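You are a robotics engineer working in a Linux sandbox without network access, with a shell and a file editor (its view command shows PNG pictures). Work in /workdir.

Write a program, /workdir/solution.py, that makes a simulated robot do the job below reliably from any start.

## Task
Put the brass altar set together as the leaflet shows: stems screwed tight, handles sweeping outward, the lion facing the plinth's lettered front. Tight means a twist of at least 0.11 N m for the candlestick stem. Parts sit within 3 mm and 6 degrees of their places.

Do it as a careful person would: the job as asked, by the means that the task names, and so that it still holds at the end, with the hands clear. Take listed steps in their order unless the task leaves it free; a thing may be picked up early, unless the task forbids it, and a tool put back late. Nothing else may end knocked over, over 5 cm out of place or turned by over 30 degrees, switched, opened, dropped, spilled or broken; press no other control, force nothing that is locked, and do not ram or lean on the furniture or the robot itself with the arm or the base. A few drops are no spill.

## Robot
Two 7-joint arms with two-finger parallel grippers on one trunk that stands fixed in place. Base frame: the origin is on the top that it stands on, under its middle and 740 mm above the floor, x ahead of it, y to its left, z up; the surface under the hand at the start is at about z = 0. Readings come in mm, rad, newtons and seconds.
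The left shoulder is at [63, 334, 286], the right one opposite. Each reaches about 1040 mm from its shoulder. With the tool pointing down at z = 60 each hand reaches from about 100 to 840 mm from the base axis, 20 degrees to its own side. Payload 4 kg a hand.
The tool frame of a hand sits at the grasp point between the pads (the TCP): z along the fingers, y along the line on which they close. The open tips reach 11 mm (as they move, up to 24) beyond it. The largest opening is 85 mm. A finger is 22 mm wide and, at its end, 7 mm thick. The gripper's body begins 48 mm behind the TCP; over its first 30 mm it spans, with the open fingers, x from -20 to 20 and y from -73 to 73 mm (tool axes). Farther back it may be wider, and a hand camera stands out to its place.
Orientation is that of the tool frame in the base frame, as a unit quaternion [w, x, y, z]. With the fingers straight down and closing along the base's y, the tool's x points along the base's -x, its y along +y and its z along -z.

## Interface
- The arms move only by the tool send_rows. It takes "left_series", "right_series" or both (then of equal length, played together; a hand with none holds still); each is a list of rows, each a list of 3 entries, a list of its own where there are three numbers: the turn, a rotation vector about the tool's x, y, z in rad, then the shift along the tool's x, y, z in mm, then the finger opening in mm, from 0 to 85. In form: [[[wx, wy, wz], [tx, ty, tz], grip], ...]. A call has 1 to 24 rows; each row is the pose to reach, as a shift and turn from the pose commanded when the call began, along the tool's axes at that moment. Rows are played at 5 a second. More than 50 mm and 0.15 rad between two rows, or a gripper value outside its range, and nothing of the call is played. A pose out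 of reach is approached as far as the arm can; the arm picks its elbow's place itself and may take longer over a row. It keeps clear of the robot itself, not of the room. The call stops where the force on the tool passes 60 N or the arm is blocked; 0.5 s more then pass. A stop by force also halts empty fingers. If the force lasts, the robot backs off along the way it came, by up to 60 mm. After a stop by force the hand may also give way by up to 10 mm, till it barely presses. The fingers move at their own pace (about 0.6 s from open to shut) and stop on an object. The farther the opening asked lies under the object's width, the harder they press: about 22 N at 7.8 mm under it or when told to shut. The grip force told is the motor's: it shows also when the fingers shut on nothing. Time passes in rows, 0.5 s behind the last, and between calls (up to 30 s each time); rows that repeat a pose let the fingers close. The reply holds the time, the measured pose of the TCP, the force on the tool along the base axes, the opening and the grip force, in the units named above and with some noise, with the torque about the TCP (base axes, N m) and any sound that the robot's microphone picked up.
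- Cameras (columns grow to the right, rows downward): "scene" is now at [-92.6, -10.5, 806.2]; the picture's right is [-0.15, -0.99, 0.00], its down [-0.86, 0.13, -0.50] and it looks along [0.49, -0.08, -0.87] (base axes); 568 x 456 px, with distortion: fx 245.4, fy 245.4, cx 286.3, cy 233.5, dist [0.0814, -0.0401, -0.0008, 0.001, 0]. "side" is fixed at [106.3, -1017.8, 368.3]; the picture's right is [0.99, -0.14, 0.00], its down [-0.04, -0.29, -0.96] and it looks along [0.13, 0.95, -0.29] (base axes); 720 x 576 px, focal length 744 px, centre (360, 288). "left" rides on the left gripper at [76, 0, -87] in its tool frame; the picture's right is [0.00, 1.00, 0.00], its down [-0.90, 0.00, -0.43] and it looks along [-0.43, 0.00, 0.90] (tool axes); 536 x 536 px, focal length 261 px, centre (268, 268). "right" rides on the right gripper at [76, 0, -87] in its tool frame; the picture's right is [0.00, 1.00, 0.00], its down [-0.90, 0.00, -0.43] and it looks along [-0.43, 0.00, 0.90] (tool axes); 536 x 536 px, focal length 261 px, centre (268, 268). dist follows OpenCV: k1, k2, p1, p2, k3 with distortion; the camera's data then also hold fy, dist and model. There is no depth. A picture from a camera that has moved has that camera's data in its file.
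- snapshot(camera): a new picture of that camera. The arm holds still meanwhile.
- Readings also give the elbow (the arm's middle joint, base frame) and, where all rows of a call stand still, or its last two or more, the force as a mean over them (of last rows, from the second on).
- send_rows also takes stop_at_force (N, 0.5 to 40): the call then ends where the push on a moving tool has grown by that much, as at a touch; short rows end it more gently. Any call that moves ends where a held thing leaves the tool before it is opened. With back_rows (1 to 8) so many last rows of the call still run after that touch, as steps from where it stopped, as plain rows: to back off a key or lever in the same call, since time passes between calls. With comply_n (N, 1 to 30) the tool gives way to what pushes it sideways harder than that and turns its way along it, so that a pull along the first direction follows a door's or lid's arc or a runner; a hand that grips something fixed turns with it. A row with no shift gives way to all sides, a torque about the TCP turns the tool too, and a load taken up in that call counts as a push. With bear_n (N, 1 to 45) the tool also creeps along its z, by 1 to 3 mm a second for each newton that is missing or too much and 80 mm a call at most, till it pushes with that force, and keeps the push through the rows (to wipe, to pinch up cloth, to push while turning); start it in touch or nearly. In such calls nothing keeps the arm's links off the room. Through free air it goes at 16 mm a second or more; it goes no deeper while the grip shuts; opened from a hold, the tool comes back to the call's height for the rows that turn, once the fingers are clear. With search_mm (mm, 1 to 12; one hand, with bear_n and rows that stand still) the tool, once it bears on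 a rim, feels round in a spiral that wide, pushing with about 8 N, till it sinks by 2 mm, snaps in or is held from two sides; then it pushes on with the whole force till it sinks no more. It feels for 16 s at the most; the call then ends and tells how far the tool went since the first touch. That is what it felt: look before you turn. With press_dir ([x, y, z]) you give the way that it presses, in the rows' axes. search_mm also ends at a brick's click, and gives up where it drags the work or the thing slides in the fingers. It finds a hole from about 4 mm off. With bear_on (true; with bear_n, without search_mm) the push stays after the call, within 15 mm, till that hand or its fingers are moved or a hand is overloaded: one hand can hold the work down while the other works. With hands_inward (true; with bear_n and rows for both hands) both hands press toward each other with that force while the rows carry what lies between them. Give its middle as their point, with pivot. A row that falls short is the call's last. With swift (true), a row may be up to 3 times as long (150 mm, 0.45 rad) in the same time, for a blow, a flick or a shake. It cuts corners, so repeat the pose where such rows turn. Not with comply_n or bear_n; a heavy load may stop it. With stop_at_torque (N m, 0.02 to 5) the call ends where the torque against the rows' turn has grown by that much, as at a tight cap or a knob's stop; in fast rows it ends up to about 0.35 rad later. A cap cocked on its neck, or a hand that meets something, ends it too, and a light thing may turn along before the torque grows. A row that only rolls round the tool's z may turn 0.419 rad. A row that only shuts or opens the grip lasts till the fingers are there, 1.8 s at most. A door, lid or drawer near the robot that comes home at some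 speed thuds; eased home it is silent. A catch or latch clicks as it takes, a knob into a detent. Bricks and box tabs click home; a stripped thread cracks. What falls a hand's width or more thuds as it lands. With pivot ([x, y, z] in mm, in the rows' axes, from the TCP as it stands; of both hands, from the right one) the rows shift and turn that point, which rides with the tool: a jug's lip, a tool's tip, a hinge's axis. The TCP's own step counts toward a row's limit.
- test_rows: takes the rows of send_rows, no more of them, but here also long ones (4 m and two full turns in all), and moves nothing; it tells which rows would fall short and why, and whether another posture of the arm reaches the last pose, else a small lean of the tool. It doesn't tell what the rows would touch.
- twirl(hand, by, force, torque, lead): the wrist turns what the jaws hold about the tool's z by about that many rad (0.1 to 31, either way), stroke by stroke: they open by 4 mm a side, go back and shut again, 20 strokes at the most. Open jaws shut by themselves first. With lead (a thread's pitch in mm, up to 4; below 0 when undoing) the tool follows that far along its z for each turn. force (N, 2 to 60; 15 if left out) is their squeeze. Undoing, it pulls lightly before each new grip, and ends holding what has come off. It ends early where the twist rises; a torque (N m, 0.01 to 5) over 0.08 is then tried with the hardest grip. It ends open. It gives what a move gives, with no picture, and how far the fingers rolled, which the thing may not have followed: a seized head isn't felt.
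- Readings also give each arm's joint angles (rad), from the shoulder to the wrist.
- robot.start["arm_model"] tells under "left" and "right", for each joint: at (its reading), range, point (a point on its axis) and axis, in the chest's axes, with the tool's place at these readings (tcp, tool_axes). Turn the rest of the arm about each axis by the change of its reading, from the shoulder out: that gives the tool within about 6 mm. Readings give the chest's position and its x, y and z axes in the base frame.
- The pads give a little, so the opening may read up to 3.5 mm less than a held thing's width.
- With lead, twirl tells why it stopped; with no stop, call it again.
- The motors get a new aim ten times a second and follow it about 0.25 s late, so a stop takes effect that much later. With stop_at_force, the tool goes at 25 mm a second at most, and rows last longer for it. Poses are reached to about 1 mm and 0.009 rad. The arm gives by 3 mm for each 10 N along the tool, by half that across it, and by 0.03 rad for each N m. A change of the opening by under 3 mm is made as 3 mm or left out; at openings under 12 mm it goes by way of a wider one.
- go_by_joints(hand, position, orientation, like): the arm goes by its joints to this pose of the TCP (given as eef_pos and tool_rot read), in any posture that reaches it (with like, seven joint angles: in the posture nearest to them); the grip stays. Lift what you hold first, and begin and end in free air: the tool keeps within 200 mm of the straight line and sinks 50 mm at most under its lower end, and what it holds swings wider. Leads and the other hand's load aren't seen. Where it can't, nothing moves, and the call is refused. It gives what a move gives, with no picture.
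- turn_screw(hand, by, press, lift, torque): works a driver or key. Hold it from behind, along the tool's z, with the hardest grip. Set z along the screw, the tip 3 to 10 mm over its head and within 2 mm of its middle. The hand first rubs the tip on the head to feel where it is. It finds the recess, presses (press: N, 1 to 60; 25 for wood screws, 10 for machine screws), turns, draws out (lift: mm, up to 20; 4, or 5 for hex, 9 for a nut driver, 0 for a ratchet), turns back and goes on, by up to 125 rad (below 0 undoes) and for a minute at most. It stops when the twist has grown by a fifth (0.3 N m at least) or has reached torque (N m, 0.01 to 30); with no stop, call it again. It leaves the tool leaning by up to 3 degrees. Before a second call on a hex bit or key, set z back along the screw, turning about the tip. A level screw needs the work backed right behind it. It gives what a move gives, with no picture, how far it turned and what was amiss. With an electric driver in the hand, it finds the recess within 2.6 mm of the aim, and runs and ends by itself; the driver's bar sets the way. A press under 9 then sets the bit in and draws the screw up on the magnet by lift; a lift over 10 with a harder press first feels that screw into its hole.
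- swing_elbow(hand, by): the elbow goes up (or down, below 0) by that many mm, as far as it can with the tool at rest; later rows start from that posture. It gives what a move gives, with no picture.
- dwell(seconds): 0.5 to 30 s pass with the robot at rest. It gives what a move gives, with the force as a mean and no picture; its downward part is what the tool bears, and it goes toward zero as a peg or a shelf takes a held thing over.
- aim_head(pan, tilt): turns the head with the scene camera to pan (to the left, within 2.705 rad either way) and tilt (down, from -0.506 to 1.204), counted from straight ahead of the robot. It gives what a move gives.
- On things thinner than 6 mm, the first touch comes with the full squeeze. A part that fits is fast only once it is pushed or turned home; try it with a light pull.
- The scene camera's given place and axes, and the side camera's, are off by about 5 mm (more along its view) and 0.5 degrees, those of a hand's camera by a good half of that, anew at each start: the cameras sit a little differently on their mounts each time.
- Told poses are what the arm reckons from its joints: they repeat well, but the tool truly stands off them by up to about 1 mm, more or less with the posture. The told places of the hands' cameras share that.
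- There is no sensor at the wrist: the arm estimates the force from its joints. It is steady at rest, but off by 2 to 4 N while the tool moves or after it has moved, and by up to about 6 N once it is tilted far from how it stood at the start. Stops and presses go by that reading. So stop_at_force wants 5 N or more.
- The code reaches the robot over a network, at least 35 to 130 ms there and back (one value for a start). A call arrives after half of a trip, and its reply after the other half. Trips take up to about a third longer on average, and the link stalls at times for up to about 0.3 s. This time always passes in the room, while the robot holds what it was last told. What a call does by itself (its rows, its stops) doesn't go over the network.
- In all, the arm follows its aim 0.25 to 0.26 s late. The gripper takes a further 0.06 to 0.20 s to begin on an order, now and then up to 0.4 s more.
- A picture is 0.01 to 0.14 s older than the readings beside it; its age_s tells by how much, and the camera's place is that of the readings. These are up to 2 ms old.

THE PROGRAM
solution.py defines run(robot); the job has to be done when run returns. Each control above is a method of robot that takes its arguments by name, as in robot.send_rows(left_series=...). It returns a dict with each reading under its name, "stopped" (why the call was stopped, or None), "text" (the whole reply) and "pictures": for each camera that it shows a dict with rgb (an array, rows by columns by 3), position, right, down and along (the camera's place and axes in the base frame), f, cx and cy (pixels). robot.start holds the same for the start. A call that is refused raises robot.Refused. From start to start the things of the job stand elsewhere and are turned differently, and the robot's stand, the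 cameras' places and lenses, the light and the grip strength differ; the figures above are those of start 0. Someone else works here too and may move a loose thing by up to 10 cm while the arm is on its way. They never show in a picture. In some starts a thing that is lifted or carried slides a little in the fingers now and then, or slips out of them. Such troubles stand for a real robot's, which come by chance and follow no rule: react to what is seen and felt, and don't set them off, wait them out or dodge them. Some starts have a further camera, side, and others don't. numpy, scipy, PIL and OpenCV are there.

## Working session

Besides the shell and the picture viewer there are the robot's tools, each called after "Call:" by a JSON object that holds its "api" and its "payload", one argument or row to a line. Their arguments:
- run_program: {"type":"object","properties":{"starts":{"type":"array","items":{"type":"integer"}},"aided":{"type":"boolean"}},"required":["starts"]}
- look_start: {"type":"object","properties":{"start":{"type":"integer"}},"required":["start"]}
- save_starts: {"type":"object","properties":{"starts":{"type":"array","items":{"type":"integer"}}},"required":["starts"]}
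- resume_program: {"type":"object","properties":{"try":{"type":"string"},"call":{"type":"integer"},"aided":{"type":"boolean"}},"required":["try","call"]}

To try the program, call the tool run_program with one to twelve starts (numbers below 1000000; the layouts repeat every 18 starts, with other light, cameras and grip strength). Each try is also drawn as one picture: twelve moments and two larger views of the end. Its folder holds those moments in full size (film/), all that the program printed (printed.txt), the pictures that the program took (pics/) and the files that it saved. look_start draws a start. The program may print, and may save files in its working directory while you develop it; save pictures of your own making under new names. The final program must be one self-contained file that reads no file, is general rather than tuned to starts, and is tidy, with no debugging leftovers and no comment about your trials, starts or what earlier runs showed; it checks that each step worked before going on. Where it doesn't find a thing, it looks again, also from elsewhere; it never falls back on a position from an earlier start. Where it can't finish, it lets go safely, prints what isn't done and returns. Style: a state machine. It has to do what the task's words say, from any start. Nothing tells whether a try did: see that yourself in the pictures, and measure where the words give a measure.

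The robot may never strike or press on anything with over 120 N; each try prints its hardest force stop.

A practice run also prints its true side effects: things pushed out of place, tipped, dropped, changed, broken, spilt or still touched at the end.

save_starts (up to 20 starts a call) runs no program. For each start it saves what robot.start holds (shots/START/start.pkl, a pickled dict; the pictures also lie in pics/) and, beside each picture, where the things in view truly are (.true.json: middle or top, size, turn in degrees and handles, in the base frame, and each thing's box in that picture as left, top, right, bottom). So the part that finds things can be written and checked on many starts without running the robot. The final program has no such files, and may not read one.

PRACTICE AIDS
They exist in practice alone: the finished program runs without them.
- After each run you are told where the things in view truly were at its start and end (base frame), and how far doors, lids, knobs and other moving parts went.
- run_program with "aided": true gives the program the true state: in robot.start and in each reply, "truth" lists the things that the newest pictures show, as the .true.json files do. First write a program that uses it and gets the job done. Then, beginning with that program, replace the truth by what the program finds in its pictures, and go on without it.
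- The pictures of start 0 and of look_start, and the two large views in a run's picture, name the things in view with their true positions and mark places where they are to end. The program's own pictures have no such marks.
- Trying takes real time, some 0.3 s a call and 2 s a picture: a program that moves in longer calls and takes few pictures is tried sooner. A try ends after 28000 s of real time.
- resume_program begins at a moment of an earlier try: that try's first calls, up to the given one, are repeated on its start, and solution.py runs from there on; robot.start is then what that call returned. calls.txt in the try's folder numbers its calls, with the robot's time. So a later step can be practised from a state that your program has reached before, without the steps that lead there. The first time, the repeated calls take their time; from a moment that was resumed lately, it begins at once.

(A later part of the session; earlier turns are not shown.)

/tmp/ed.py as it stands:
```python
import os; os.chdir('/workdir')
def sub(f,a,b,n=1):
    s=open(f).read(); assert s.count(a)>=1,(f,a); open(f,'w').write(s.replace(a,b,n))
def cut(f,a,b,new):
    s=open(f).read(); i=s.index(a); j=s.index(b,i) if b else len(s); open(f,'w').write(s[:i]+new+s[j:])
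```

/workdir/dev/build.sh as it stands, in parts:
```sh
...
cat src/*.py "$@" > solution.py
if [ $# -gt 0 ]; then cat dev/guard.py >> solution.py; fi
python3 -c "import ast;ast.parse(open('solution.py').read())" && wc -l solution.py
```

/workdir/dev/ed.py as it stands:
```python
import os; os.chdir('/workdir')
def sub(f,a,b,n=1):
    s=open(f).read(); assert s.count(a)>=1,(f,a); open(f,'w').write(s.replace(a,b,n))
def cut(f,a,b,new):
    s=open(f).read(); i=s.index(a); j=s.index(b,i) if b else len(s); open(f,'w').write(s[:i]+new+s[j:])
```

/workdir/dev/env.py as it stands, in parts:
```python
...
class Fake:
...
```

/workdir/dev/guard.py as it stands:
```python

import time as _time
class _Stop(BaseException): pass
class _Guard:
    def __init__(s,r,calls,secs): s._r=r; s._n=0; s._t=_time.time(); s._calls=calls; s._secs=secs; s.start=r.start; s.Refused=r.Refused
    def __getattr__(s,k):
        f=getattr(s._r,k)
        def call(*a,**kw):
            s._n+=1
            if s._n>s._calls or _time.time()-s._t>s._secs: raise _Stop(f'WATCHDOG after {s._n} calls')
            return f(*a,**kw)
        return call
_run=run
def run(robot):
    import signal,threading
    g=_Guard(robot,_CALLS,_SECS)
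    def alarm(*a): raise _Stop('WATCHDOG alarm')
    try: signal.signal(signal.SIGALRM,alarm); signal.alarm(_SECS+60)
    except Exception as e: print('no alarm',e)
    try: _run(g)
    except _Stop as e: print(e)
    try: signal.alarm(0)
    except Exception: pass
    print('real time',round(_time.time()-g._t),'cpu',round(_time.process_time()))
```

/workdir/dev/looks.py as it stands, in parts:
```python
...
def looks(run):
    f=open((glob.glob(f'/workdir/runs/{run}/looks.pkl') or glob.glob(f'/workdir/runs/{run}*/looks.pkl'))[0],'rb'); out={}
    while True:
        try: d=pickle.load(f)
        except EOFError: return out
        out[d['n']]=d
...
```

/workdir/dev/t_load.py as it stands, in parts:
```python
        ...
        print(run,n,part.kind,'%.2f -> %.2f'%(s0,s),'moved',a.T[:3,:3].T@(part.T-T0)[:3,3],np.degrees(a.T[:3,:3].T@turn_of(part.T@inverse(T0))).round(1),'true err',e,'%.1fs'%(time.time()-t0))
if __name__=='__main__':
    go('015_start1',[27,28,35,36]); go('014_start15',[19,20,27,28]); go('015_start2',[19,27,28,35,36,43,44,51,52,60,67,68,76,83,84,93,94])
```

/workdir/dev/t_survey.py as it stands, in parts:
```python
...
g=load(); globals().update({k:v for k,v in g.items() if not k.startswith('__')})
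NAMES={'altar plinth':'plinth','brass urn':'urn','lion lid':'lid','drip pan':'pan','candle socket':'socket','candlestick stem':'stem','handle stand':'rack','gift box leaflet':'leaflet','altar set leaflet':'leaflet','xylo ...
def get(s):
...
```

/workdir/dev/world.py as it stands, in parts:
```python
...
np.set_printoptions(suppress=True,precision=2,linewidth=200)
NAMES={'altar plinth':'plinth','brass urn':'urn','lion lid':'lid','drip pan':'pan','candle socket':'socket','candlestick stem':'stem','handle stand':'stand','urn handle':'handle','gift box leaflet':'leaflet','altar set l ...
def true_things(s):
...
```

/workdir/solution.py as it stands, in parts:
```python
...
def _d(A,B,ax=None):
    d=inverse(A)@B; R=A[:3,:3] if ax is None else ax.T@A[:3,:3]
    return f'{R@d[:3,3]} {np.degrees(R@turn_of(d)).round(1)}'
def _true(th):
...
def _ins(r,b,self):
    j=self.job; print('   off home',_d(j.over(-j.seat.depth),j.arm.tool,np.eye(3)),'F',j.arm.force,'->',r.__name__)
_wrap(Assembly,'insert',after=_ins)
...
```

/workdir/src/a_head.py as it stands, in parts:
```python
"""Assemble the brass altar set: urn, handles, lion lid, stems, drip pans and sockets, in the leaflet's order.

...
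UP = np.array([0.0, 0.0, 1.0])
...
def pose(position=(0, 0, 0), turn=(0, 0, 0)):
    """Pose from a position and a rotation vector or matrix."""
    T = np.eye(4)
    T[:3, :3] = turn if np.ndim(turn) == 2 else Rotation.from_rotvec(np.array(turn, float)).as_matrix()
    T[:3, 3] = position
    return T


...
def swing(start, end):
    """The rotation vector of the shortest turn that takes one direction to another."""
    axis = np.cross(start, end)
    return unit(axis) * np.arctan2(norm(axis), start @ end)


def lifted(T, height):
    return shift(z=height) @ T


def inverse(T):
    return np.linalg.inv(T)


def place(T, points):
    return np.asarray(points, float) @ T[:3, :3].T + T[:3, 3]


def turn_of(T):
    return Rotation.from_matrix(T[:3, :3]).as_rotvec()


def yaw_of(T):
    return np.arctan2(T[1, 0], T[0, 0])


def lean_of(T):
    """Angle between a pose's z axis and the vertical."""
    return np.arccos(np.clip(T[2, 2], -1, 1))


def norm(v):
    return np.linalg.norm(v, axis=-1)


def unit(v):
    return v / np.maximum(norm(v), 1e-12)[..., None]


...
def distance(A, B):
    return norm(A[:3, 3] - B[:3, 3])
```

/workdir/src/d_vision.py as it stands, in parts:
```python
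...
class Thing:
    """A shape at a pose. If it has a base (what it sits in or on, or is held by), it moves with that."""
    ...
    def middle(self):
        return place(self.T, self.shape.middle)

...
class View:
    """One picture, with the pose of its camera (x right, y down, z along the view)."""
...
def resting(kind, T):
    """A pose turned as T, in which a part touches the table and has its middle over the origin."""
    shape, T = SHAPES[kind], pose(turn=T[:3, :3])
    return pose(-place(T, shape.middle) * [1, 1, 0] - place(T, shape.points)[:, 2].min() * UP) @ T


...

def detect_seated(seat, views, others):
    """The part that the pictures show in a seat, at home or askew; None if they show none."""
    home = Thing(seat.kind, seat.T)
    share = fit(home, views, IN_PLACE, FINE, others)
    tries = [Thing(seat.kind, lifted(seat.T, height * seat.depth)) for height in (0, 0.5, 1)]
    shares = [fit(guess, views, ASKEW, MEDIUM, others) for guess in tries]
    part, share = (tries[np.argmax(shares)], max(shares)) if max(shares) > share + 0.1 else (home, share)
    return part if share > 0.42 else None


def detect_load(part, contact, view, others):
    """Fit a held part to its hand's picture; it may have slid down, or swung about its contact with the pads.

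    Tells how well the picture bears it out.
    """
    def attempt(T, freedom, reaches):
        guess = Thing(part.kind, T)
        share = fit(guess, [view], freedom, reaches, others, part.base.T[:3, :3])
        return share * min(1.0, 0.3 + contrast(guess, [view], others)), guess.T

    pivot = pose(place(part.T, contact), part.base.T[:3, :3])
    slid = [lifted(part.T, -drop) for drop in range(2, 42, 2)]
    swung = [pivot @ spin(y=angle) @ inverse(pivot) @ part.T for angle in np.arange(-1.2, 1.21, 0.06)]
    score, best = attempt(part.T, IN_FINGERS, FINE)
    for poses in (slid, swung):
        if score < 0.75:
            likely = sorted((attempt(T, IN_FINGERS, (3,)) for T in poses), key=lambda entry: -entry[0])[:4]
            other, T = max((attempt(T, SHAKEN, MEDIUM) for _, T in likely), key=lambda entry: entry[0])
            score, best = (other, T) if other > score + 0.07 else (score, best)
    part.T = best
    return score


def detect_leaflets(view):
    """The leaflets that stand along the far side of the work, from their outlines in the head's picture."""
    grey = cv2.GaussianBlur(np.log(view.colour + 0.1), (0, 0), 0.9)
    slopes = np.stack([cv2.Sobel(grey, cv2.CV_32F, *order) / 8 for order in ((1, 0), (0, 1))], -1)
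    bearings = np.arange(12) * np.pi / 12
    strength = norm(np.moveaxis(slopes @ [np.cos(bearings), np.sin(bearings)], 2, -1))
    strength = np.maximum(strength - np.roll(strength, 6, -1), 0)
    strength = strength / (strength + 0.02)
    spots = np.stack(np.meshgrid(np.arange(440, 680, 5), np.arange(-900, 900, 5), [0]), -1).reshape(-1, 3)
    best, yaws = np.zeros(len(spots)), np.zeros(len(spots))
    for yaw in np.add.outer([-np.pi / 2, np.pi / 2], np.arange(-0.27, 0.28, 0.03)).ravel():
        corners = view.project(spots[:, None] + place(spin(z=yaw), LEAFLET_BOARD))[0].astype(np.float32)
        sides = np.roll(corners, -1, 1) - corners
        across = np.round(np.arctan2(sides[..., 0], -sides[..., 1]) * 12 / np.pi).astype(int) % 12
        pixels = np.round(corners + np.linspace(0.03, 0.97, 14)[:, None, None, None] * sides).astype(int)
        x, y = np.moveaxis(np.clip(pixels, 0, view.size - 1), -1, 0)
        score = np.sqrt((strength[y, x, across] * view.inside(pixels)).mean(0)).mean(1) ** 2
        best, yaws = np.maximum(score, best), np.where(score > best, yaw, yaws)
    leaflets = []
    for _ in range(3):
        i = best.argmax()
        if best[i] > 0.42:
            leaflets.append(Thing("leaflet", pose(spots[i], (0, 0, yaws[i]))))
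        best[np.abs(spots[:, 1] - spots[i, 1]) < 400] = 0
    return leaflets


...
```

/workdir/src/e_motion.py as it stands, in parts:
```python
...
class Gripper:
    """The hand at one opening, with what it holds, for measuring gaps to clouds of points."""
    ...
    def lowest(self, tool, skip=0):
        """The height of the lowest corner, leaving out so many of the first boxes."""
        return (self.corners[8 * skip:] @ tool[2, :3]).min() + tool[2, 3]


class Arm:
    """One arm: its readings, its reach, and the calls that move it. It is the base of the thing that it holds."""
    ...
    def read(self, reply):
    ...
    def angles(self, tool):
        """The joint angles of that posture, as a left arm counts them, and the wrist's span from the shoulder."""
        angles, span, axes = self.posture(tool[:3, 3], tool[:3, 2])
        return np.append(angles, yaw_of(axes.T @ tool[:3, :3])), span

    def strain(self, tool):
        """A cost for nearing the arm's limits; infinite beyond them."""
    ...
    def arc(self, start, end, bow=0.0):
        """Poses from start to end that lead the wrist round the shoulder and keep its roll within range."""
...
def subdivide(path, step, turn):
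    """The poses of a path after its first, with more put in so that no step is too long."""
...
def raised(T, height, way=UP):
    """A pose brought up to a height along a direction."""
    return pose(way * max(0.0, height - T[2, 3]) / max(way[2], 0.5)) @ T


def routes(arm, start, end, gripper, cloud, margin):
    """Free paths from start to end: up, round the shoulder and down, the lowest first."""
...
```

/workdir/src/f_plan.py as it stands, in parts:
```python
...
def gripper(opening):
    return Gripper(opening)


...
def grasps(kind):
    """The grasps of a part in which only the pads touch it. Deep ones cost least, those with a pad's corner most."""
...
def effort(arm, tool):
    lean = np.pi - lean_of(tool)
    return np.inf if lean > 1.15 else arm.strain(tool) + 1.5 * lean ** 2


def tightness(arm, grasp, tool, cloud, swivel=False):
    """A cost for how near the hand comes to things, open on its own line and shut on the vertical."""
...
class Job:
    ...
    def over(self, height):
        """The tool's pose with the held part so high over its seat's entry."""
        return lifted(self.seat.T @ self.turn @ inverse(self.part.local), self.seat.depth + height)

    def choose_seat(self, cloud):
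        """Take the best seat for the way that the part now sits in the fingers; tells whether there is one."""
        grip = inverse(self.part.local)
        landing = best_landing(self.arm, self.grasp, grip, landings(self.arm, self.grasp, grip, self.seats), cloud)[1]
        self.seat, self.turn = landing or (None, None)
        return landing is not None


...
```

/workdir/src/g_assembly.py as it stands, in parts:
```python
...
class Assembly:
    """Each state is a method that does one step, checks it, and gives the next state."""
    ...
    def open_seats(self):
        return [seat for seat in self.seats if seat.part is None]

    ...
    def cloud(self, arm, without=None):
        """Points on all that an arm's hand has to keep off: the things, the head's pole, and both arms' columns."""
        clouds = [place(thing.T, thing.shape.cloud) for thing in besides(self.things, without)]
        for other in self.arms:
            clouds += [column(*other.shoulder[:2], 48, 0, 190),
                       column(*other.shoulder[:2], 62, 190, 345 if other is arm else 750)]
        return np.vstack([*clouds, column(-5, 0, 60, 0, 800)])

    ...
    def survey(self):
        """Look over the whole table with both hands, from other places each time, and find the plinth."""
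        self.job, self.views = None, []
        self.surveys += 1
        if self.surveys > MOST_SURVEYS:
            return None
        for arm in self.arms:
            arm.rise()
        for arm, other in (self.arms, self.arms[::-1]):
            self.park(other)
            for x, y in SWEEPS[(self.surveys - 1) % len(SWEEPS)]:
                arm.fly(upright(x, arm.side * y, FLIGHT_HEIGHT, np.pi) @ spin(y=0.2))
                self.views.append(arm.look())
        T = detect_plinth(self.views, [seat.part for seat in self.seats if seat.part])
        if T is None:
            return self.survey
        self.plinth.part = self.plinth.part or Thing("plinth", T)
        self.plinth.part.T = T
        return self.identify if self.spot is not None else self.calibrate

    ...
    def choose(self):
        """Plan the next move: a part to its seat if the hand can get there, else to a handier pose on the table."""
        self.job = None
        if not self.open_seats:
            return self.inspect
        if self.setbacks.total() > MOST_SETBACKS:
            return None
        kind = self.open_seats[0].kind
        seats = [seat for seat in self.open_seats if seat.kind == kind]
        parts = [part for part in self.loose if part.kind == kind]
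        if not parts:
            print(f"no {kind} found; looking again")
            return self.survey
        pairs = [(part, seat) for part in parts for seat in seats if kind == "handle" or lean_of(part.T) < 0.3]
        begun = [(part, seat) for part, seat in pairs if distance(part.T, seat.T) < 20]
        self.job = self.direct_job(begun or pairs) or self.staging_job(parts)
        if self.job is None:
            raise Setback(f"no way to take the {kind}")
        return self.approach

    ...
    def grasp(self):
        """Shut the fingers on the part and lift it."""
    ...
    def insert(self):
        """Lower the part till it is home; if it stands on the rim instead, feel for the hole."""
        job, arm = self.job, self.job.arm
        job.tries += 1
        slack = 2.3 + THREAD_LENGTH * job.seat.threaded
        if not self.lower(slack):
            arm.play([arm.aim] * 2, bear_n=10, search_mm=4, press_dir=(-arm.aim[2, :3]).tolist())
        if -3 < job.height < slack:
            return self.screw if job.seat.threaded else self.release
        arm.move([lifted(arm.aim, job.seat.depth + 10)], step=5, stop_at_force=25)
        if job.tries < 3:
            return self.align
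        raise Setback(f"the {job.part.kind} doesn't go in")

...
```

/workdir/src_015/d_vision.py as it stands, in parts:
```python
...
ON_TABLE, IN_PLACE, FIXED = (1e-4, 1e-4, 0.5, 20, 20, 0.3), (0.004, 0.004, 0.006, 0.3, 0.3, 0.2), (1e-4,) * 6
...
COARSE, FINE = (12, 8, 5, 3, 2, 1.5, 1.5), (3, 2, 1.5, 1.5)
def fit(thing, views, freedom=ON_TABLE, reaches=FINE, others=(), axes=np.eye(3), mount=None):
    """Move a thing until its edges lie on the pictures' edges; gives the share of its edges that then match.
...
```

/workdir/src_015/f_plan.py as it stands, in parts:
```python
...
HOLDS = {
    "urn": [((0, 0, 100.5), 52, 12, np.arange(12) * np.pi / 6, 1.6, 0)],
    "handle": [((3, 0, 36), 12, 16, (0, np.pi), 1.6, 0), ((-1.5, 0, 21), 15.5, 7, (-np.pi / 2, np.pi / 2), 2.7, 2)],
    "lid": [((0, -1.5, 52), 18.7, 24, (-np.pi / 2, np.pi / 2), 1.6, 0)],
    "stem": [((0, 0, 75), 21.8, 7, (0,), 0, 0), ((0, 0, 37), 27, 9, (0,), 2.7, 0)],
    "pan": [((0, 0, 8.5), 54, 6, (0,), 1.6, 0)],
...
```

```bash
cd /workdir; cat > dev/log.py <<'E'

_CALLS,_SECS=1200,4200
import pickle as _pk, sys as _sys, builtins as _b, time as _tm
np.set_printoptions(suppress=True,precision=2,linewidth=200)
_NAMES={'altar plinth':'plinth','brass urn':'urn','lion lid':'lid','drip pan':'pan','candle socket':'socket','candlestick stem':'stem','handle stand':'stand','urn handle':'handle'}
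_S=dict(n=0,asm=None,truth=[],t=0)
def _L(*a): _b.print(*a,file=open('log.txt','a'))
def print(*a,**k): _L('>>>',*a); _b.print(f"[{_S['t']:.0f}]",*a)
def _caller():
    f=_sys._getframe(2)
    while f and f.f_code.co_name not in _STATES: f=f.f_back
    return f.f_code.co_name if f else '?'
_STATES='survey calibrate examine identify choose approach grasp carry align insert screw set_down release check recover put_back let_go inspect finish'.split()
def _wrap(cls,name,after=None,before=None):
    f=getattr(cls,name)
    @functools.wraps(f)
    def w(*a,**k):
        b=before(*a,**k) if before else None
        r=f(*a,**k)
        if after: after(r,b,*a,**k)
        return r
    setattr(cls,name,w)
def _wrapf(name,after=None,before=None):
    f=globals()[name]
    def w(*a,**k):
        b=before(*a,**k) if before else None
        r=f(*a,**k)
        if after: after(r,b,*a,**k)
        return r
    globals()[name]=w
def _d(A,B):
    d=inverse(A)@B; R=A[:3,:3]
    return f'{R@d[:3,3]} {np.degrees(R@turn_of(d)).round(1)}'
def _true(th):
    c=[t for t in _S['truth'] if _NAMES.get(t['name'])==th.kind]
    if not c: return ''
    t=min(c,key=lambda t:norm(th.middle-t['centre']))
    return f" | true{(np.array(t['centre'])-th.middle).round(1)} yaw {t['yaw']} ({np.degrees(yaw_of(th.T)):.0f}) tilt {t['tilt']} ({np.degrees(lean_of(th.T)):.0f})"
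def _st(name):
    def before(self,*a):
        _S['asm']=self; j=self.job
        _L(f"== {name} t={_S['t']:.0f} call={self.robot._n} cpu={_tm.process_time():.0f}"+(f" {j.part.kind} {j.arm.name} lean {np.pi-lean_of(j.pick):.2f} cost {j.grasp.cost:.1f} at {j.part.middle.round()} tilt {np.degrees(lean_of(j.part.T)):.0f} -> {'seat' if j.seats[0].under else 'table'}" if name=='approach' else ''))
    _wrap(Assembly,name,before=before)
for _n in _STATES: _st(_n)
def _read(r,b,self,reply):
    _S['t']=reply['time']; _S['reply']=reply
    if reply.get('stopped') or self.short: _L('   stop:',reply['stopped'],self.short,'F',self.force,'z %.1f'%self.T[2,3])
    for k in reply:
        if 'sound' in k or 'heard' in k: _L('   ',k,reply[k])
_wrap(Arm,'read',after=_read)
_V0=View.__init__
def _vinit(self,picture,*a,**k): _V0(self,picture,*a,**k); self.picture=picture
View.__init__=_vinit
class _Snap:
    def __init__(s,r): s.r=r
    def __getattr__(s,k): return getattr(s.r,k)
    def snapshot(s,**k):
        r=s.r.snapshot(**k); _S['truth']=r.get('truth',[]); return r
_A0=Arm.__init__
def _ainit(self,robot,name): _A0(self,_Snap(robot),name)
Arm.__init__=_ainit
def _look(view,b,arm):
    a=_S['asm']; j=a.job; _S['n']+=1; view.number=_S['n']
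    th=a.things
    ok,png=cv2.imencode('.png',np.ascontiguousarray(view.picture['rgb'][...,:3]))
    _pk.dump(dict(n=_S['n'],state=_caller(),arm=arm.name,pic={k:v for k,v in view.picture.items() if k!='rgb'},png=png,mount=arm.mount.copy(),tool=arm.T,width=arm.width,truth=_S['truth'],
        things=[(t.kind,t.T,th.index(t.base) if t.base in th else None) for t in th],part=j and (j.part.kind,j.part.T,th.index(j.part) if j.part in th else None),load=j.part.local if j and j.held else None),open('looks.pkl','ab'))
_wrap(Arm,'look',after=_look)
def _loc(r,b,self,thing,views,*a): _L(f'   #{views[-1].number} locate {thing.kind} {r:.2f} moved {_d(b,thing.T)}{_true(thing)}')
_wrap(Assembly,'locate',after=_loc,before=lambda self,thing,*a:thing.T)
def _ml(r,b,part,contact,view,others):
    _L(f'   #{view.number} load {r:.2f} w {part.base.width} moved {_d(b,part.T)}{_true(part)}')
    if distance(b,part.T)>1.5: _b.print(f"[{_S['t']:.0f}] ({part.kind} slid {distance(b,part.T):.0f})")
_wrapf('detect_load',after=_ml,before=lambda part,*a:part.T)
def _cal(r,b,self): _L('   mounts',[(a.mount[:3,3].round(1),np.degrees(turn_of(a.mount)).round(2)) for a in self.arms],'leaflets',[l.T[:2,3] for l in self.leaflets],_true(self.plinth.part))
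_wrap(Assembly,'calibrate',after=_cal)
_wrap(Assembly,'identify',after=lambda r,b,self:_L('   views',[v.number for v in self.views],'found',[(t.kind,t.middle.round().tolist(),round(np.degrees(lean_of(t.T)))) for t in self.loose]))
def _ins(r,b,self):
    j=self.job; _L('   off home',_d(j.over(-j.seat.depth),j.arm.T),'F',j.arm.force,'->',r.__name__)
_wrap(Assembly,'insert',after=_ins)
def _play(r,b,self,poses,*a,**k):
    if 'search_mm' in k: _L('   SEARCH',_S['reply']['text'][:400]); _b.print(f"[{_S['t']:.0f}] (search {_S['asm'].job.part.kind})")
_wrap(Arm,'play',after=_play)
_wrap(Arm,'twirl',after=lambda r,b,self,*a:_L('   twirl',r,'w',self.width,'z',self.T[2,3]))
_wrap(Seat,'holds',after=lambda r,b,self,part:_L('   holds',self.kind,r,_d(self.T,part.T),_true(part)))
def _seated(r,b,seat,views,others):
    _L(f'   #{views[-1].number} seated {seat.kind}',r is not None,'home share %.2f'%fit(Thing(seat.kind,seat.T),views,IN_PLACE,FINE,others))
_wrapf('detect_seated',after=_seated)
E
python3 - <<'E'
exec(open('/tmp/ed.py').read())
sub('dev/guard.py',"print('real time',round(_time.time()-g._t),'cpu',round(_time.process_time()))","print('real time',round(_time.time()-g._t),'cpu',round(_time.process_time()),'calls',g._n)")
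E
cat > dev/t_plan.py <<'E'
from dev.world import *
def make(s):
    things=true_things(s); A=Assembly(Fake(s))
    A.plinth.part=[t for t in things if t.kind=='plinth'][0]
    A.leaflets=[t for t in things if t.kind=='leaflet']; A.stand=([t for t in things if t.kind=='stand']+[None])[0]
    A.loose=[t for t in things if t.kind in HOLDS]
    return A
def simulate(A,most=22,until=None):
    line=[]
    for _ in range(most):
        if not A.open_seats or (until and until()): break
        t0=time.time()
        try: st=A.choose()
        except Setback as e: line.append(f'!!{e}'); break
        if st!=A.approach: line.append('!!'+st.__name__); break
        job=A.job; P=job.pick; cl=A.cloud(job.arm,job.part); c0=effort(job.arm,P)+tightness(job.arm,job.grasp,P,cl)
        job.arm.T=P; A.loose.remove(job.part); job.part.put(job.part.T,job.arm)
        if not job.choose_seat(A.cloud(job.arm)): line.append('!!noseat'); break
        T=job.seat.T@job.turn; E=job.over(-job.seat.depth); c1=effort(job.arm,E)+tightness(job.arm,job.grasp,E,cl,job.seat.threaded)
        w1=next(routes(job.arm,lifted(P,25),job.over(40),Gripper(job.grasp.width,job.part),A.cloud(job.arm),35.0),None)
        line.append(f"{job.part.kind[:3]}{'' if job.seat.under else '>T%d'%np.degrees(lean_of(T))} {job.arm.name[0]} l{np.pi-lean_of(P):.1f} c{c0:.1f}/{c1:.1f}"+(f' d{job.grasp.cost:.1f}' if job.grasp.cost else '')+('' if w1 else ' !!NOWAY')+(f' {time.time()-t0:.0f}s' if time.time()-t0>4 else ''))
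        if job.seat.under: job.seat.part=Thing(job.part.kind,job.seat.T,job.seat.under.part)
        else:
            l=np.degrees(lean_of(T)); k=job.part.kind
            if (k=='lid' and l<30) or (k=='pan' and l<70): T=pose(place(T,job.part.shape.middle)*[1,1,0])@resting(k,pose(turn=swing(T[:3,2],UP))@T)
            job.part.put(T); A.loose.append(job.part)
    else: line.append('!!ENDLESS')
    return line
if __name__=='__main__':
    t0=time.time(); print({k:len(grasps(k)) for k in HOLDS},time.time()-t0)
    for s in map(int,sys.argv[1:]):
        t0=time.time(); line=simulate(make(s)); print(s,'%.0fs'%(time.time()-t0),'; '.join(line),flush=True)
E
timeout 560 python3 -m dev.t_plan 0 1 2 3 4 5 6 7 8 > /tmp/p1.txt 2>&1 & timeout 560 python3 -m dev.t_plan 9 10 11 12 13 14 15 16 17; wait; cat /tmp/p1.txt
```

```text
{'urn': 1060, 'handle': 188, 'lid': 1274, 'stem': 154, 'pan': 252, 'socket': 175} 2.5848402976989746
9 39s urn r l0.0 c0.1/0.2; han r l0.3 c0.8/0.3 d0.8; han r l0.5 c1.0/0.5 d0.8; lid l l0.0 c0.1/0.2; ste>T0 r l0.5 c0.8/2.0 d0.3; ste l l0.0 c0.1/1.2 8s; ste>T0 l l0.5 c0.8/2.1 d0.3; ste r l0.0 c0.1/1.2; pan r l0.0 c0.2/0.1 7s; pan l l0.0 c0.2/0.1; soc r l0.0 c0.2/0.5 d0.3 14s; soc r l0.3 c0.4/0.5 d0.8
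10 40s urn r l0.0 c0.2/0.1; han l l0.3 c0.5/0.3 d0.3; han l l0.3 c0.6/0.3 d0.3; lid r l0.0 c0.2/0.1; ste>T0 l l0.5 c0.6/2.3 d0.3 !!NOWAY; ste l l0.0 c0.2/1.2 5s; ste>T0 l l0.8 c1.4/1.2 d0.3; ste r l0.0 c0.1/1.2; pan r l0.0 c0.2/0.1 7s; pan l l0.3 c0.2/0.3 d0.3; soc r l0.0 c0.1/0.6 d0.3 18s; soc r l0.3 c0.4/0.4 d0.8
11 47s urn l l0.0 c0.2/0.1; han l l0.3 c0.2/0.2 d0.3; han l l0.3 c0.2/0.2 d0.3; lid l l0.0 c0.2/0.1; ste>T0 l l0.5 c0.6/2.3 d0.3 !!NOWAY; ste l l0.0 c0.2/1.2 7s; ste>T0 l l0.6 c0.9/2.2 d1.2 !!NOWAY; ste r l0.0 c0.1/1.3 5s; pan r l0.0 c0.2/0.2 6s; pan l l0.3 c0.2/0.2 d0.3; soc l l0.0 c0.1/0.5 d0.3 19s; soc r l0.3 c1.1/0.5 d0.8 4s
12 42s urn r l0.0 c0.1/0.1; han r l0.0 c0.1/0.1 d0.8; han r l0.3 c0.2/0.2 d0.8; lid l l0.3 c0.4/0.4; ste r l0.0 c0.1/1.2 5s; ste>T0 l l0.5 c1.1/1.9 d0.3; ste r l0.0 c0.2/1.2 4s; pan r l0.0 c0.2/0.1 6s; pan l l0.0 c0.3/0.2; soc r l0.0 c0.1/0.6 d0.3 21s; soc r l0.3 c0.2/0.4 d0.8
13 36s urn l l0.0 c0.2/0.1; han r l0.3 c0.2/0.4 d0.3; han l l0.3 c0.4/0.3 d0.3; lid l l0.0 c0.1/0.1; ste r l0.0 c0.1/1.3 7s; ste>T91 r l0.5 c1.2/1.1 d0.3 !!NOWAY; ste>T0 l l0.8 c1.1/1.2 d0.3; ste l l0.0 c0.2/1.2; pan l l0.0 c0.2/0.1 6s; pan l l0.5 c0.5/0.5 d1.2; soc l l0.0 c0.2/0.5 d0.3 14s; soc r l0.0 c0.1/0.6 d0.3
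14 40s urn r l0.0 c0.1/0.1; han r l0.0 c0.1/0.1 d0.8; han r l0.3 c0.2/0.2 d0.8; lid l l0.3 c0.7/0.3; ste>T0 l l0.8 c1.2/2.2 d0.3; ste r l0.0 c0.1/1.2 8s; ste>T0 r l0.8 c2.3/1.0 d0.3; ste r l0.0 c0.1/1.2; pan l l0.0 c0.2/0.2 7s; pan l l0.0 c0.3/0.3; soc r l0.0 c0.2/0.5 d0.3 16s; soc l l0.0 c0.1/0.6 d0.3
15 53s urn l l0.0 c0.1/0.1; han l l0.3 c0.3/0.2 d0.3; han l l0.3 c0.3/0.2 d0.3; lid l l0.0 c0.1/0.1; ste l l0.0 c0.1/1.2 23s; ste l l0.0 c0.2/1.2 5s; pan l l0.0 c0.2/0.1 6s; pan l l0.3 c0.2/0.2 d0.3; soc l l0.0 c0.3/0.5 d0.3 16s; soc r l0.0 c0.2/0.6 d0.3
16 33s urn l l0.0 c0.2/0.1; han r l0.3 c0.2/0.3 d0.3; han r l0.3 c0.2/0.3 d0.3; lid r l0.3 c0.4/0.3; ste r l0.0 c0.5/1.2; ste>T0 l l0.8 c1.1/1.3 d0.3 !!NOWAY; ste l l0.0 c0.2/1.2; pan l l0.0 c0.2/0.1 7s; pan l l0.3 c0.2/0.2 d0.3; soc l l0.3 c0.2/0.4 d0.8 15s; soc r l0.3 c0.3/0.4 d0.8 !!NOWAY
17 36s urn l l0.0 c0.2/0.1; han r l0.3 c0.2/0.4 d0.3; han l l0.3 c0.3/0.3 d0.3; lid l l0.0 c0.1/0.1; ste r l0.0 c0.1/1.3 7s; ste>T0 l l0.5 c0.6/2.2 d0.3 !!NOWAY; ste l l0.0 c0.3/1.2; pan l l0.0 c0.2/0.1 5s; pan r l0.0 c0.3/0.2; soc l l0.3 c0.2/0.4 d0.8 15s; soc r l0.3 c0.6/0.5 d0.8
{'urn': 1060, 'handle': 188, 'lid': 1274, 'stem': 154, 'pan': 252, 'socket': 175} 2.646573543548584
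0 37s urn r l0.0 c0.1/0.1; han l l0.3 c0.4/0.3 d0.3; han l l0.0 c0.8/0.3 d0.8 !!NOWAY; lid r l0.3 c0.2/0.3; ste r l0.0 c0.7/1.0 d0.3; ste>T0 l l0.8 c1.2/1.2 d0.3; ste r l0.0 c0.1/1.3; pan r l0.3 c0.3/0.2 d0.3 8s; pan l l0.3 c0.2/0.3 d0.3; soc l l0.0 c0.1/0.6 d0.3 18s; soc r l0.0 c0.1/0.5 d0.3
1 41s urn r l0.0 c0.1/0.2; han l l0.3 c0.3/0.2 d0.3; han r l0.3 c0.3/0.4 d0.3; lid l l0.0 c0.1/0.1; ste r l0.0 c0.1/1.2 9s; ste>T0 l l0.5 c0.8/3.2 d0.3; ste l l0.0 c0.1/1.2; pan l l0.0 c0.2/0.1 7s; pan r l0.0 c0.2/0.1; soc r l0.0 c0.2/0.6 d0.3 17s; soc r l0.0 c0.4/0.7 d0.3
2 64s urn r l0.0 c0.1/0.2; han l l0.3 c0.2/0.2 d0.3; han r l0.3 c0.2/0.4 d0.3; lid l l0.0 c0.2/0.1; ste r l0.0 c0.1/1.3 27s; ste r l0.0 c0.3/1.4; pan l l0.0 c0.2/0.1 7s; pan l l0.3 c0.2/0.2 d0.3; soc l l0.3 c0.2/0.4 d0.8 24s; soc l l0.0 c0.5/0.2 d0.8
3 41s urn r l0.0 c0.1/0.1; han l l0.3 c0.6/0.2 d0.3; han r l0.5 c0.8/0.6 d0.8 !!NOWAY; lid r l0.3 c0.2/0.2; ste r l0.0 c0.1/1.2 5s; ste>T91 r l0.2 c0.4/0.5 !!NOWAY; ste>T0 l l0.5 c0.6/2.1 d0.3; ste r l0.0 c0.1/1.2; pan r l0.0 c0.2/0.1 7s; pan r l0.0 c0.3/0.2; soc l l0.0 c0.1/0.6 d0.3 20s; soc r l0.3 c0.4/0.4 d0.8
4 39s urn l l0.0 c0.2/0.2; han l l0.3 c0.4/0.3 d0.3; han l l0.3 c0.5/0.3 d0.3; lid r l0.0 c0.1/0.2; ste r l0.0 c0.1/1.2 5s; ste>T0 l l0.8 c1.2/1.3 d0.3 !!NOWAY; ste l l0.0 c0.2/1.2; pan r l0.0 c0.2/0.1 7s; pan l l0.0 c0.2/0.1; soc l l0.0 c0.2/0.6 d0.3 19s; soc r l0.0 c0.2/0.5 d0.3
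5 45s urn r l0.0 c0.1/0.1; han l l0.3 c0.3/0.3 d0.3; han l l0.3 c0.4/0.8 d0.3; lid l l0.0 c0.1/0.3; ste r l0.0 c0.1/1.2 5s; ste>T0 r l0.8 c1.4/1.1 d0.3; ste l l0.0 c0.1/1.2; pan r l0.0 c0.2/0.1 7s; pan r l0.0 c0.3/0.2; soc l l0.0 c0.1/0.6 d0.3 22s; soc r l0.3 c1.0/0.4 d0.8
6 40s urn r l0.0 c0.1/0.1; han r l0.5 c0.7/0.6 d0.8; han>T0 r l0.8 c1.7/1.0 d1.2; han l l0.3 c0.4/0.2 d0.3; lid r l0.0 c0.3/0.1; ste>T0 l l0.5 c0.6/2.0 d0.3; ste r l0.0 c0.1/1.2 8s; ste>T0 r l0.8 c1.3/2.3 d1.2; ste r l0.0 c0.1/1.3; pan r l0.0 c0.2/0.1 6s; pan r l0.0 c0.3/0.2; soc l l0.0 c0.1/0.6 d0.3 16s; soc l l0.3 c0.2/0.5 d0.8
7 39s urn r l0.0 c0.1/0.2; han l l0.3 c0.4/0.3 d0.3; han r l0.3 c0.2/0.3 d0.8; lid l l0.0 c0.2/0.2; ste>T0 l l0.5 c0.6/2.6 d0.3 !!NOWAY; ste r l0.0 c0.1/1.2 8s; ste>T0 r l0.5 c0.6/3.2 d0.3; ste r l0.0 c0.1/1.3; pan l l0.0 c0.2/0.1 6s; pan r l0.0 c0.3/0.1; soc r l0.0 c0.1/0.5 d0.3 16s; soc l l0.0 c0.1/0.6 d0.3
8 47s urn l l0.0 c0.2/0.2; han r l0.0 c0.1/0.1 d0.8; han r l0.3 c0.2/0.2 d0.8; lid l l0.3 c0.6/0.3; ste>T0 r l0.6 c0.9/2.4 d1.2 !!NOWAY; ste r l0.0 c0.2/1.2 7s; ste>T91 r l0.0 c0.4/0.3; ste>T0 r l0.8 c1.1/2.3 d0.3; ste r l0.0 c0.1/1.3; pan r l0.0 c0.2/0.1 8s; pan r l0.0 c0.2/0.2; soc r l0.0 c0.3/0.5 d0.3 21s; soc l l0.3 c0.2/0.5 d0.8
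```

```bash
cd /workdir; cat > dev/tmp.py <<'E'
from dev.t_plan import *
import dev.t_plan as tp
R0=routes
def routes2(arm,start,end,gripper,cloud,margin):
    w=next(R0(arm,start,end,gripper,cloud,margin),None)
    if w is None:
        gap=lambda T:min(gripper.gap(T,cloud),gripper.lowest(T))
        print('NOWAY',arm.name,'start',start[:3,3],start[:3,2],'gap %.1f'%gap(start),arm.angles(start),'\n   end',end[:3,3],end[:3,2],'gap %.1f'%gap(end),arm.angles(end))
        floor=min(start[2,3],end[2,3])
        for h in (floor,*np.arange(floor//50*50+50,420,50)):
            o=[]
            for T in (start,end):
                o.append([ '%s%.0f'%('' if all(np.isfinite(arm.strain(Q)) for Q in subdivide([T,top],20,1)) else 'X',min(gap(Q) for Q in subdivide([T,top],20,1))) for top in (raised(T,h,way) for way in (unit(UP-T[:3,2]),UP,-T[:3,2]))])
            A,B=raised(start,h,unit(UP-start[:3,2])),raised(end,h,unit(UP-end[:3,2]))
            print('   h %.0f'%h,o,[ '%s%.0f'%('' if all(np.isfinite(arm.strain(Q)) for Q in arm.arc(A,B,b)) else 'X',min(gap(Q) for Q in arm.arc(A,B,b))) for b in (0,90,-90)])
    yield w
tp.routes=routes2
for s in map(int,sys.argv[1:]):
    A=make(s); print(s,simulate(A,until=lambda:A.open_seats[0].kind=='pan'))
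E
timeout 500 python3 -m dev.tmp 0 3 4 10 2>&1 | cut -c1-230
```

```text
NOWAY left start [ 200.55 -350.82  100.  ] [-0.  0. -1.] gap 14.5 (array([1.37, 1.15, 0.  , 0.57, 0.  , 1.42, 0.12]), np.float64(706.0953552698189)) 
   end [366.98 -21.63 197.5 ] [-0. -0. -1.] gap 21.1 (array([ 0.85,  0.47,  0.  ,  1.61, -0.  ,  1.06, -2.27]), np.float64(516.5337986308873))
   h 100 [['14', '14', '14'], ['21', '21', '21']] ['0', '9', '8']
   h 100 [['15', '15', '15'], ['21', '21', '21']] ['0', '9', '8']
   h 150 [['10', '10', '10'], ['21', '21', '21']] ['0', '11', '12']
   h 200 [['X10', 'X10', 'X10'], ['23', '23', '23']] ['0', '19', 'X16']
   h 250 [['X10', 'X10', 'X10'], ['36', '36', '36']] ['X31', '28', 'X39']
   h 300 [['X10', 'X10', 'X10'], ['36', '36', '36']] ['X32', '28', 'X40']
   h 350 [['X10', 'X10', 'X10'], ['38', '38', '38']] ['X32', 'X28', 'X40']
   h 400 [['X10', 'X10', 'X10'], ['37', '37', '37']] ['X32', 'X29', 'X40']
0 ['urn r l0.0 c0.1/0.1', 'han l l0.3 c0.4/0.3 d0.3', 'han l l0.0 c0.8/0.3 d0.8 !!NOWAY', 'lid r l0.3 c0.2/0.3', 'ste r l0.0 c0.7/1.0 d0.3', 'ste>T0 l l0.8 c1.2/1.2 d0.3', 'ste r l0.0 c0.1/1.3']
NOWAY right start [ 199.55 -378.21   97.22] [-0.05  0.49 -0.87] gap 14.5 (array([0.91, 0.42, 0.  , 2.46, 0.39, 0.75, 0.2 ]), np.float64(266.6552766978254)) 
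   end [310.    11.43 194.72] [-0.   -0.5  -0.87] gap 21.1 (array([-1.1 ,  0.71,  0.  ,  1.33, -0.23,  1.58, -0.41]), np.float64(582.3386093734616))
   h 97 [['15', '15', '15'], ['21', '21', '21']] ['0', '0', '0']
   h 100 [['17', '17', '17'], ['21', '21', '21']] ['0', '0', '0']
   h 150 [['32', '32', '28'], ['21', '21', '21']] ['0', '0', '0']
   h 200 [['32', '32', '32'], ['26', '25', '27']] ['0', '0', '0']
   h 250 [['34', '34', '31'], ['39', '37', '37']] ['0', '5', '0']
   h 300 [['33', '33', '31'], ['38', '36', 'X38']] ['0', '0', '0']
   h 350 [['33', '34', '31'], ['X38', 'X38', 'X40']] ['X21', 'X20', 'X20']
   h 400 [['33', '33', '31'], ['X39', 'X37', 'X40']] ['X40', 'X40', 'X40']
NOWAY right start [114.17 192.49  52.77] [-0.13  0.19 -0.97] gap 23.7 (array([-1.37,  0.72,  0.  ,  1.76,  0.33,  0.52,  2.09]), np.float64(476.8916456879381)) 
   end [230.18 264.33  67.77] [ 0.2   0.11 -0.97] gap 33.2 (array([-1.38,  0.86,  0.  ,  1.36, -0.25,  0.78, -2.12]), np.float64(575.183301120363))
   h 53 [['24', '24', '24'], ['33', '33', '33']] ['1', '8', '0']
   h 100 [['35', '36', '34'], ['33', '33', '33']] ['1', '28', '0']
   h 150 [['38', '39', '37'], ['33', '33', '33']] ['2', '28', '0']
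   h 200 [['37', '28', '36'], ['33', '33', '26']] ['3', '29', '0']
   h 250 [['38', '28', '36'], ['32', '33', '20']] ['2', '31', '0']
   h 300 [['38', '28', '37'], ['28', '33', '15']] ['2', '28', '0']
   h 350 [['38', '28', '36'], ['26', '33', '12']] ['3', '26', '0']
   h 400 [['38', '28', '37'], ['24', '33', '10']] ['4', '24', '0']
3 ['urn r l0.0 c0.1/0.1', 'han l l0.3 c0.6/0.2 d0.3', 'han r l0.5 c0.8/0.6 d0.8 !!NOWAY', 'lid r l0.3 c0.2/0.2', 'ste r l0.0 c0.1/1.2 5s', 'ste>T91 r l0.2 c0.4/0.5 !!NOWAY', 'ste>T0 l l0.5 c0.6/2.1 d0.3', 'ste r l0.0 c0.1/1.2']
NOWAY left start [205.93 128.19  51.15] [-0.41 -0.59 -0.69] gap 23.7 (array([ 0.07,  0.8 ,  0.  ,  2.43, -1.1 ,  0.77,  0.11]), np.float64(275.69972312099054)) 
   end [ 167.25 -180.     89.89] [ 0.7  -0.   -0.71] gap 40.0 (array([ 1.78,  0.88,  0.  ,  1.58,  0.88,  1.09, -2.38]), np.float64(522.3776184741995))
   h 51 [['24', '24', '24'], ['40', '40', '40']] ['0', 'X0', '0']
   h 100 [['31', '33', '28'], ['40', '40', '39']] ['0', '0', '0']
   h 150 [['31', '35', '28'], ['19', '28', '16']] ['0', '0', '0']
   h 200 [['31', '34', '29'], ['17', '28', '17']] ['0', '0', '2']
   h 250 [['32', '35', '28'], ['16', '28', '17']] ['9', '17', '0']
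   h 300 [['32', '35', '28'], ['16', '28', '17']] ['1', '15', '0']
   h 350 [['32', '35', 'X29'], ['16', '28', 'X17']] ['0', '10', '0']
   h 400 [['32', '35', 'X28'], ['16', '28', 'X17']] ['0', '7', '0']
4 ['urn l l0.0 c0.2/0.2', 'han l l0.3 c0.4/0.3 d0.3', 'han l l0.3 c0.5/0.3 d0.3', 'lid r l0.0 c0.1/0.2', 'ste r l0.0 c0.1/1.2 6s', 'ste>T0 l l0.8 c1.2/1.3 d0.3 !!NOWAY', 'ste l l0.0 c0.2/1.2']
NOWAY left start [197.19  50.8   54.1 ] [ 0.29  0.43 -0.85] gap 23.7 (array([1.46, 0.72, 0.  , 1.97, 0.43, 0.93, 0.36]), np.float64(416.9895542982255)) 
   end [ 164.9  -154.05   86.18] [ 0.83  0.22 -0.51] gap 34.7 (array([ 1.84,  1.08,  0.  ,  1.36,  0.84,  1.46, -2.55]), np.float64(575.5391250523207))
   h 54 [['24', '24', '24'], ['35', '35', '35']] ['17', '0', '0']
   h 100 [['32', '32', '32'], ['34', '35', '34']] ['18', '0', '0']
   h 150 [['32', '32', '21'], ['22', '35', '10']] ['18', '0', '0']
   h 200 [['32', '32', '9'], ['11', '35', 'X12']] ['9', '0', '0']
   h 250 [['24', '32', '8'], ['10', '35', 'X11']] ['5', '0', '0']
   h 300 [['17', '32', '0'], ['X10', '35', 'X11']] ['X1', 'X0', 'X0']
   h 350 [['14', '32', 'X0'], ['X10', '35', 'X11']] ['X0', 'X0', 'X0']
   h 400 [['X10', '32', 'X0'], ['X10', '35', 'X10']] ['X0', 'X0', 'X0']
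10 ['urn r l0.0 c0.2/0.1', 'han l l0.3 c0.5/0.3 d0.3', 'han l l0.3 c0.6/0.3 d0.3', 'lid r l0.0 c0.2/0.1', 'ste>T0 l l0.5 c0.6/2.3 d0.3 !!NOWAY', 'ste l l0.0 c0.2/1.2 5s', 'ste>T0 l l0.8 c1.4/1.2 d0.3', 'ste r l0.0 c0.1/1.2']
```

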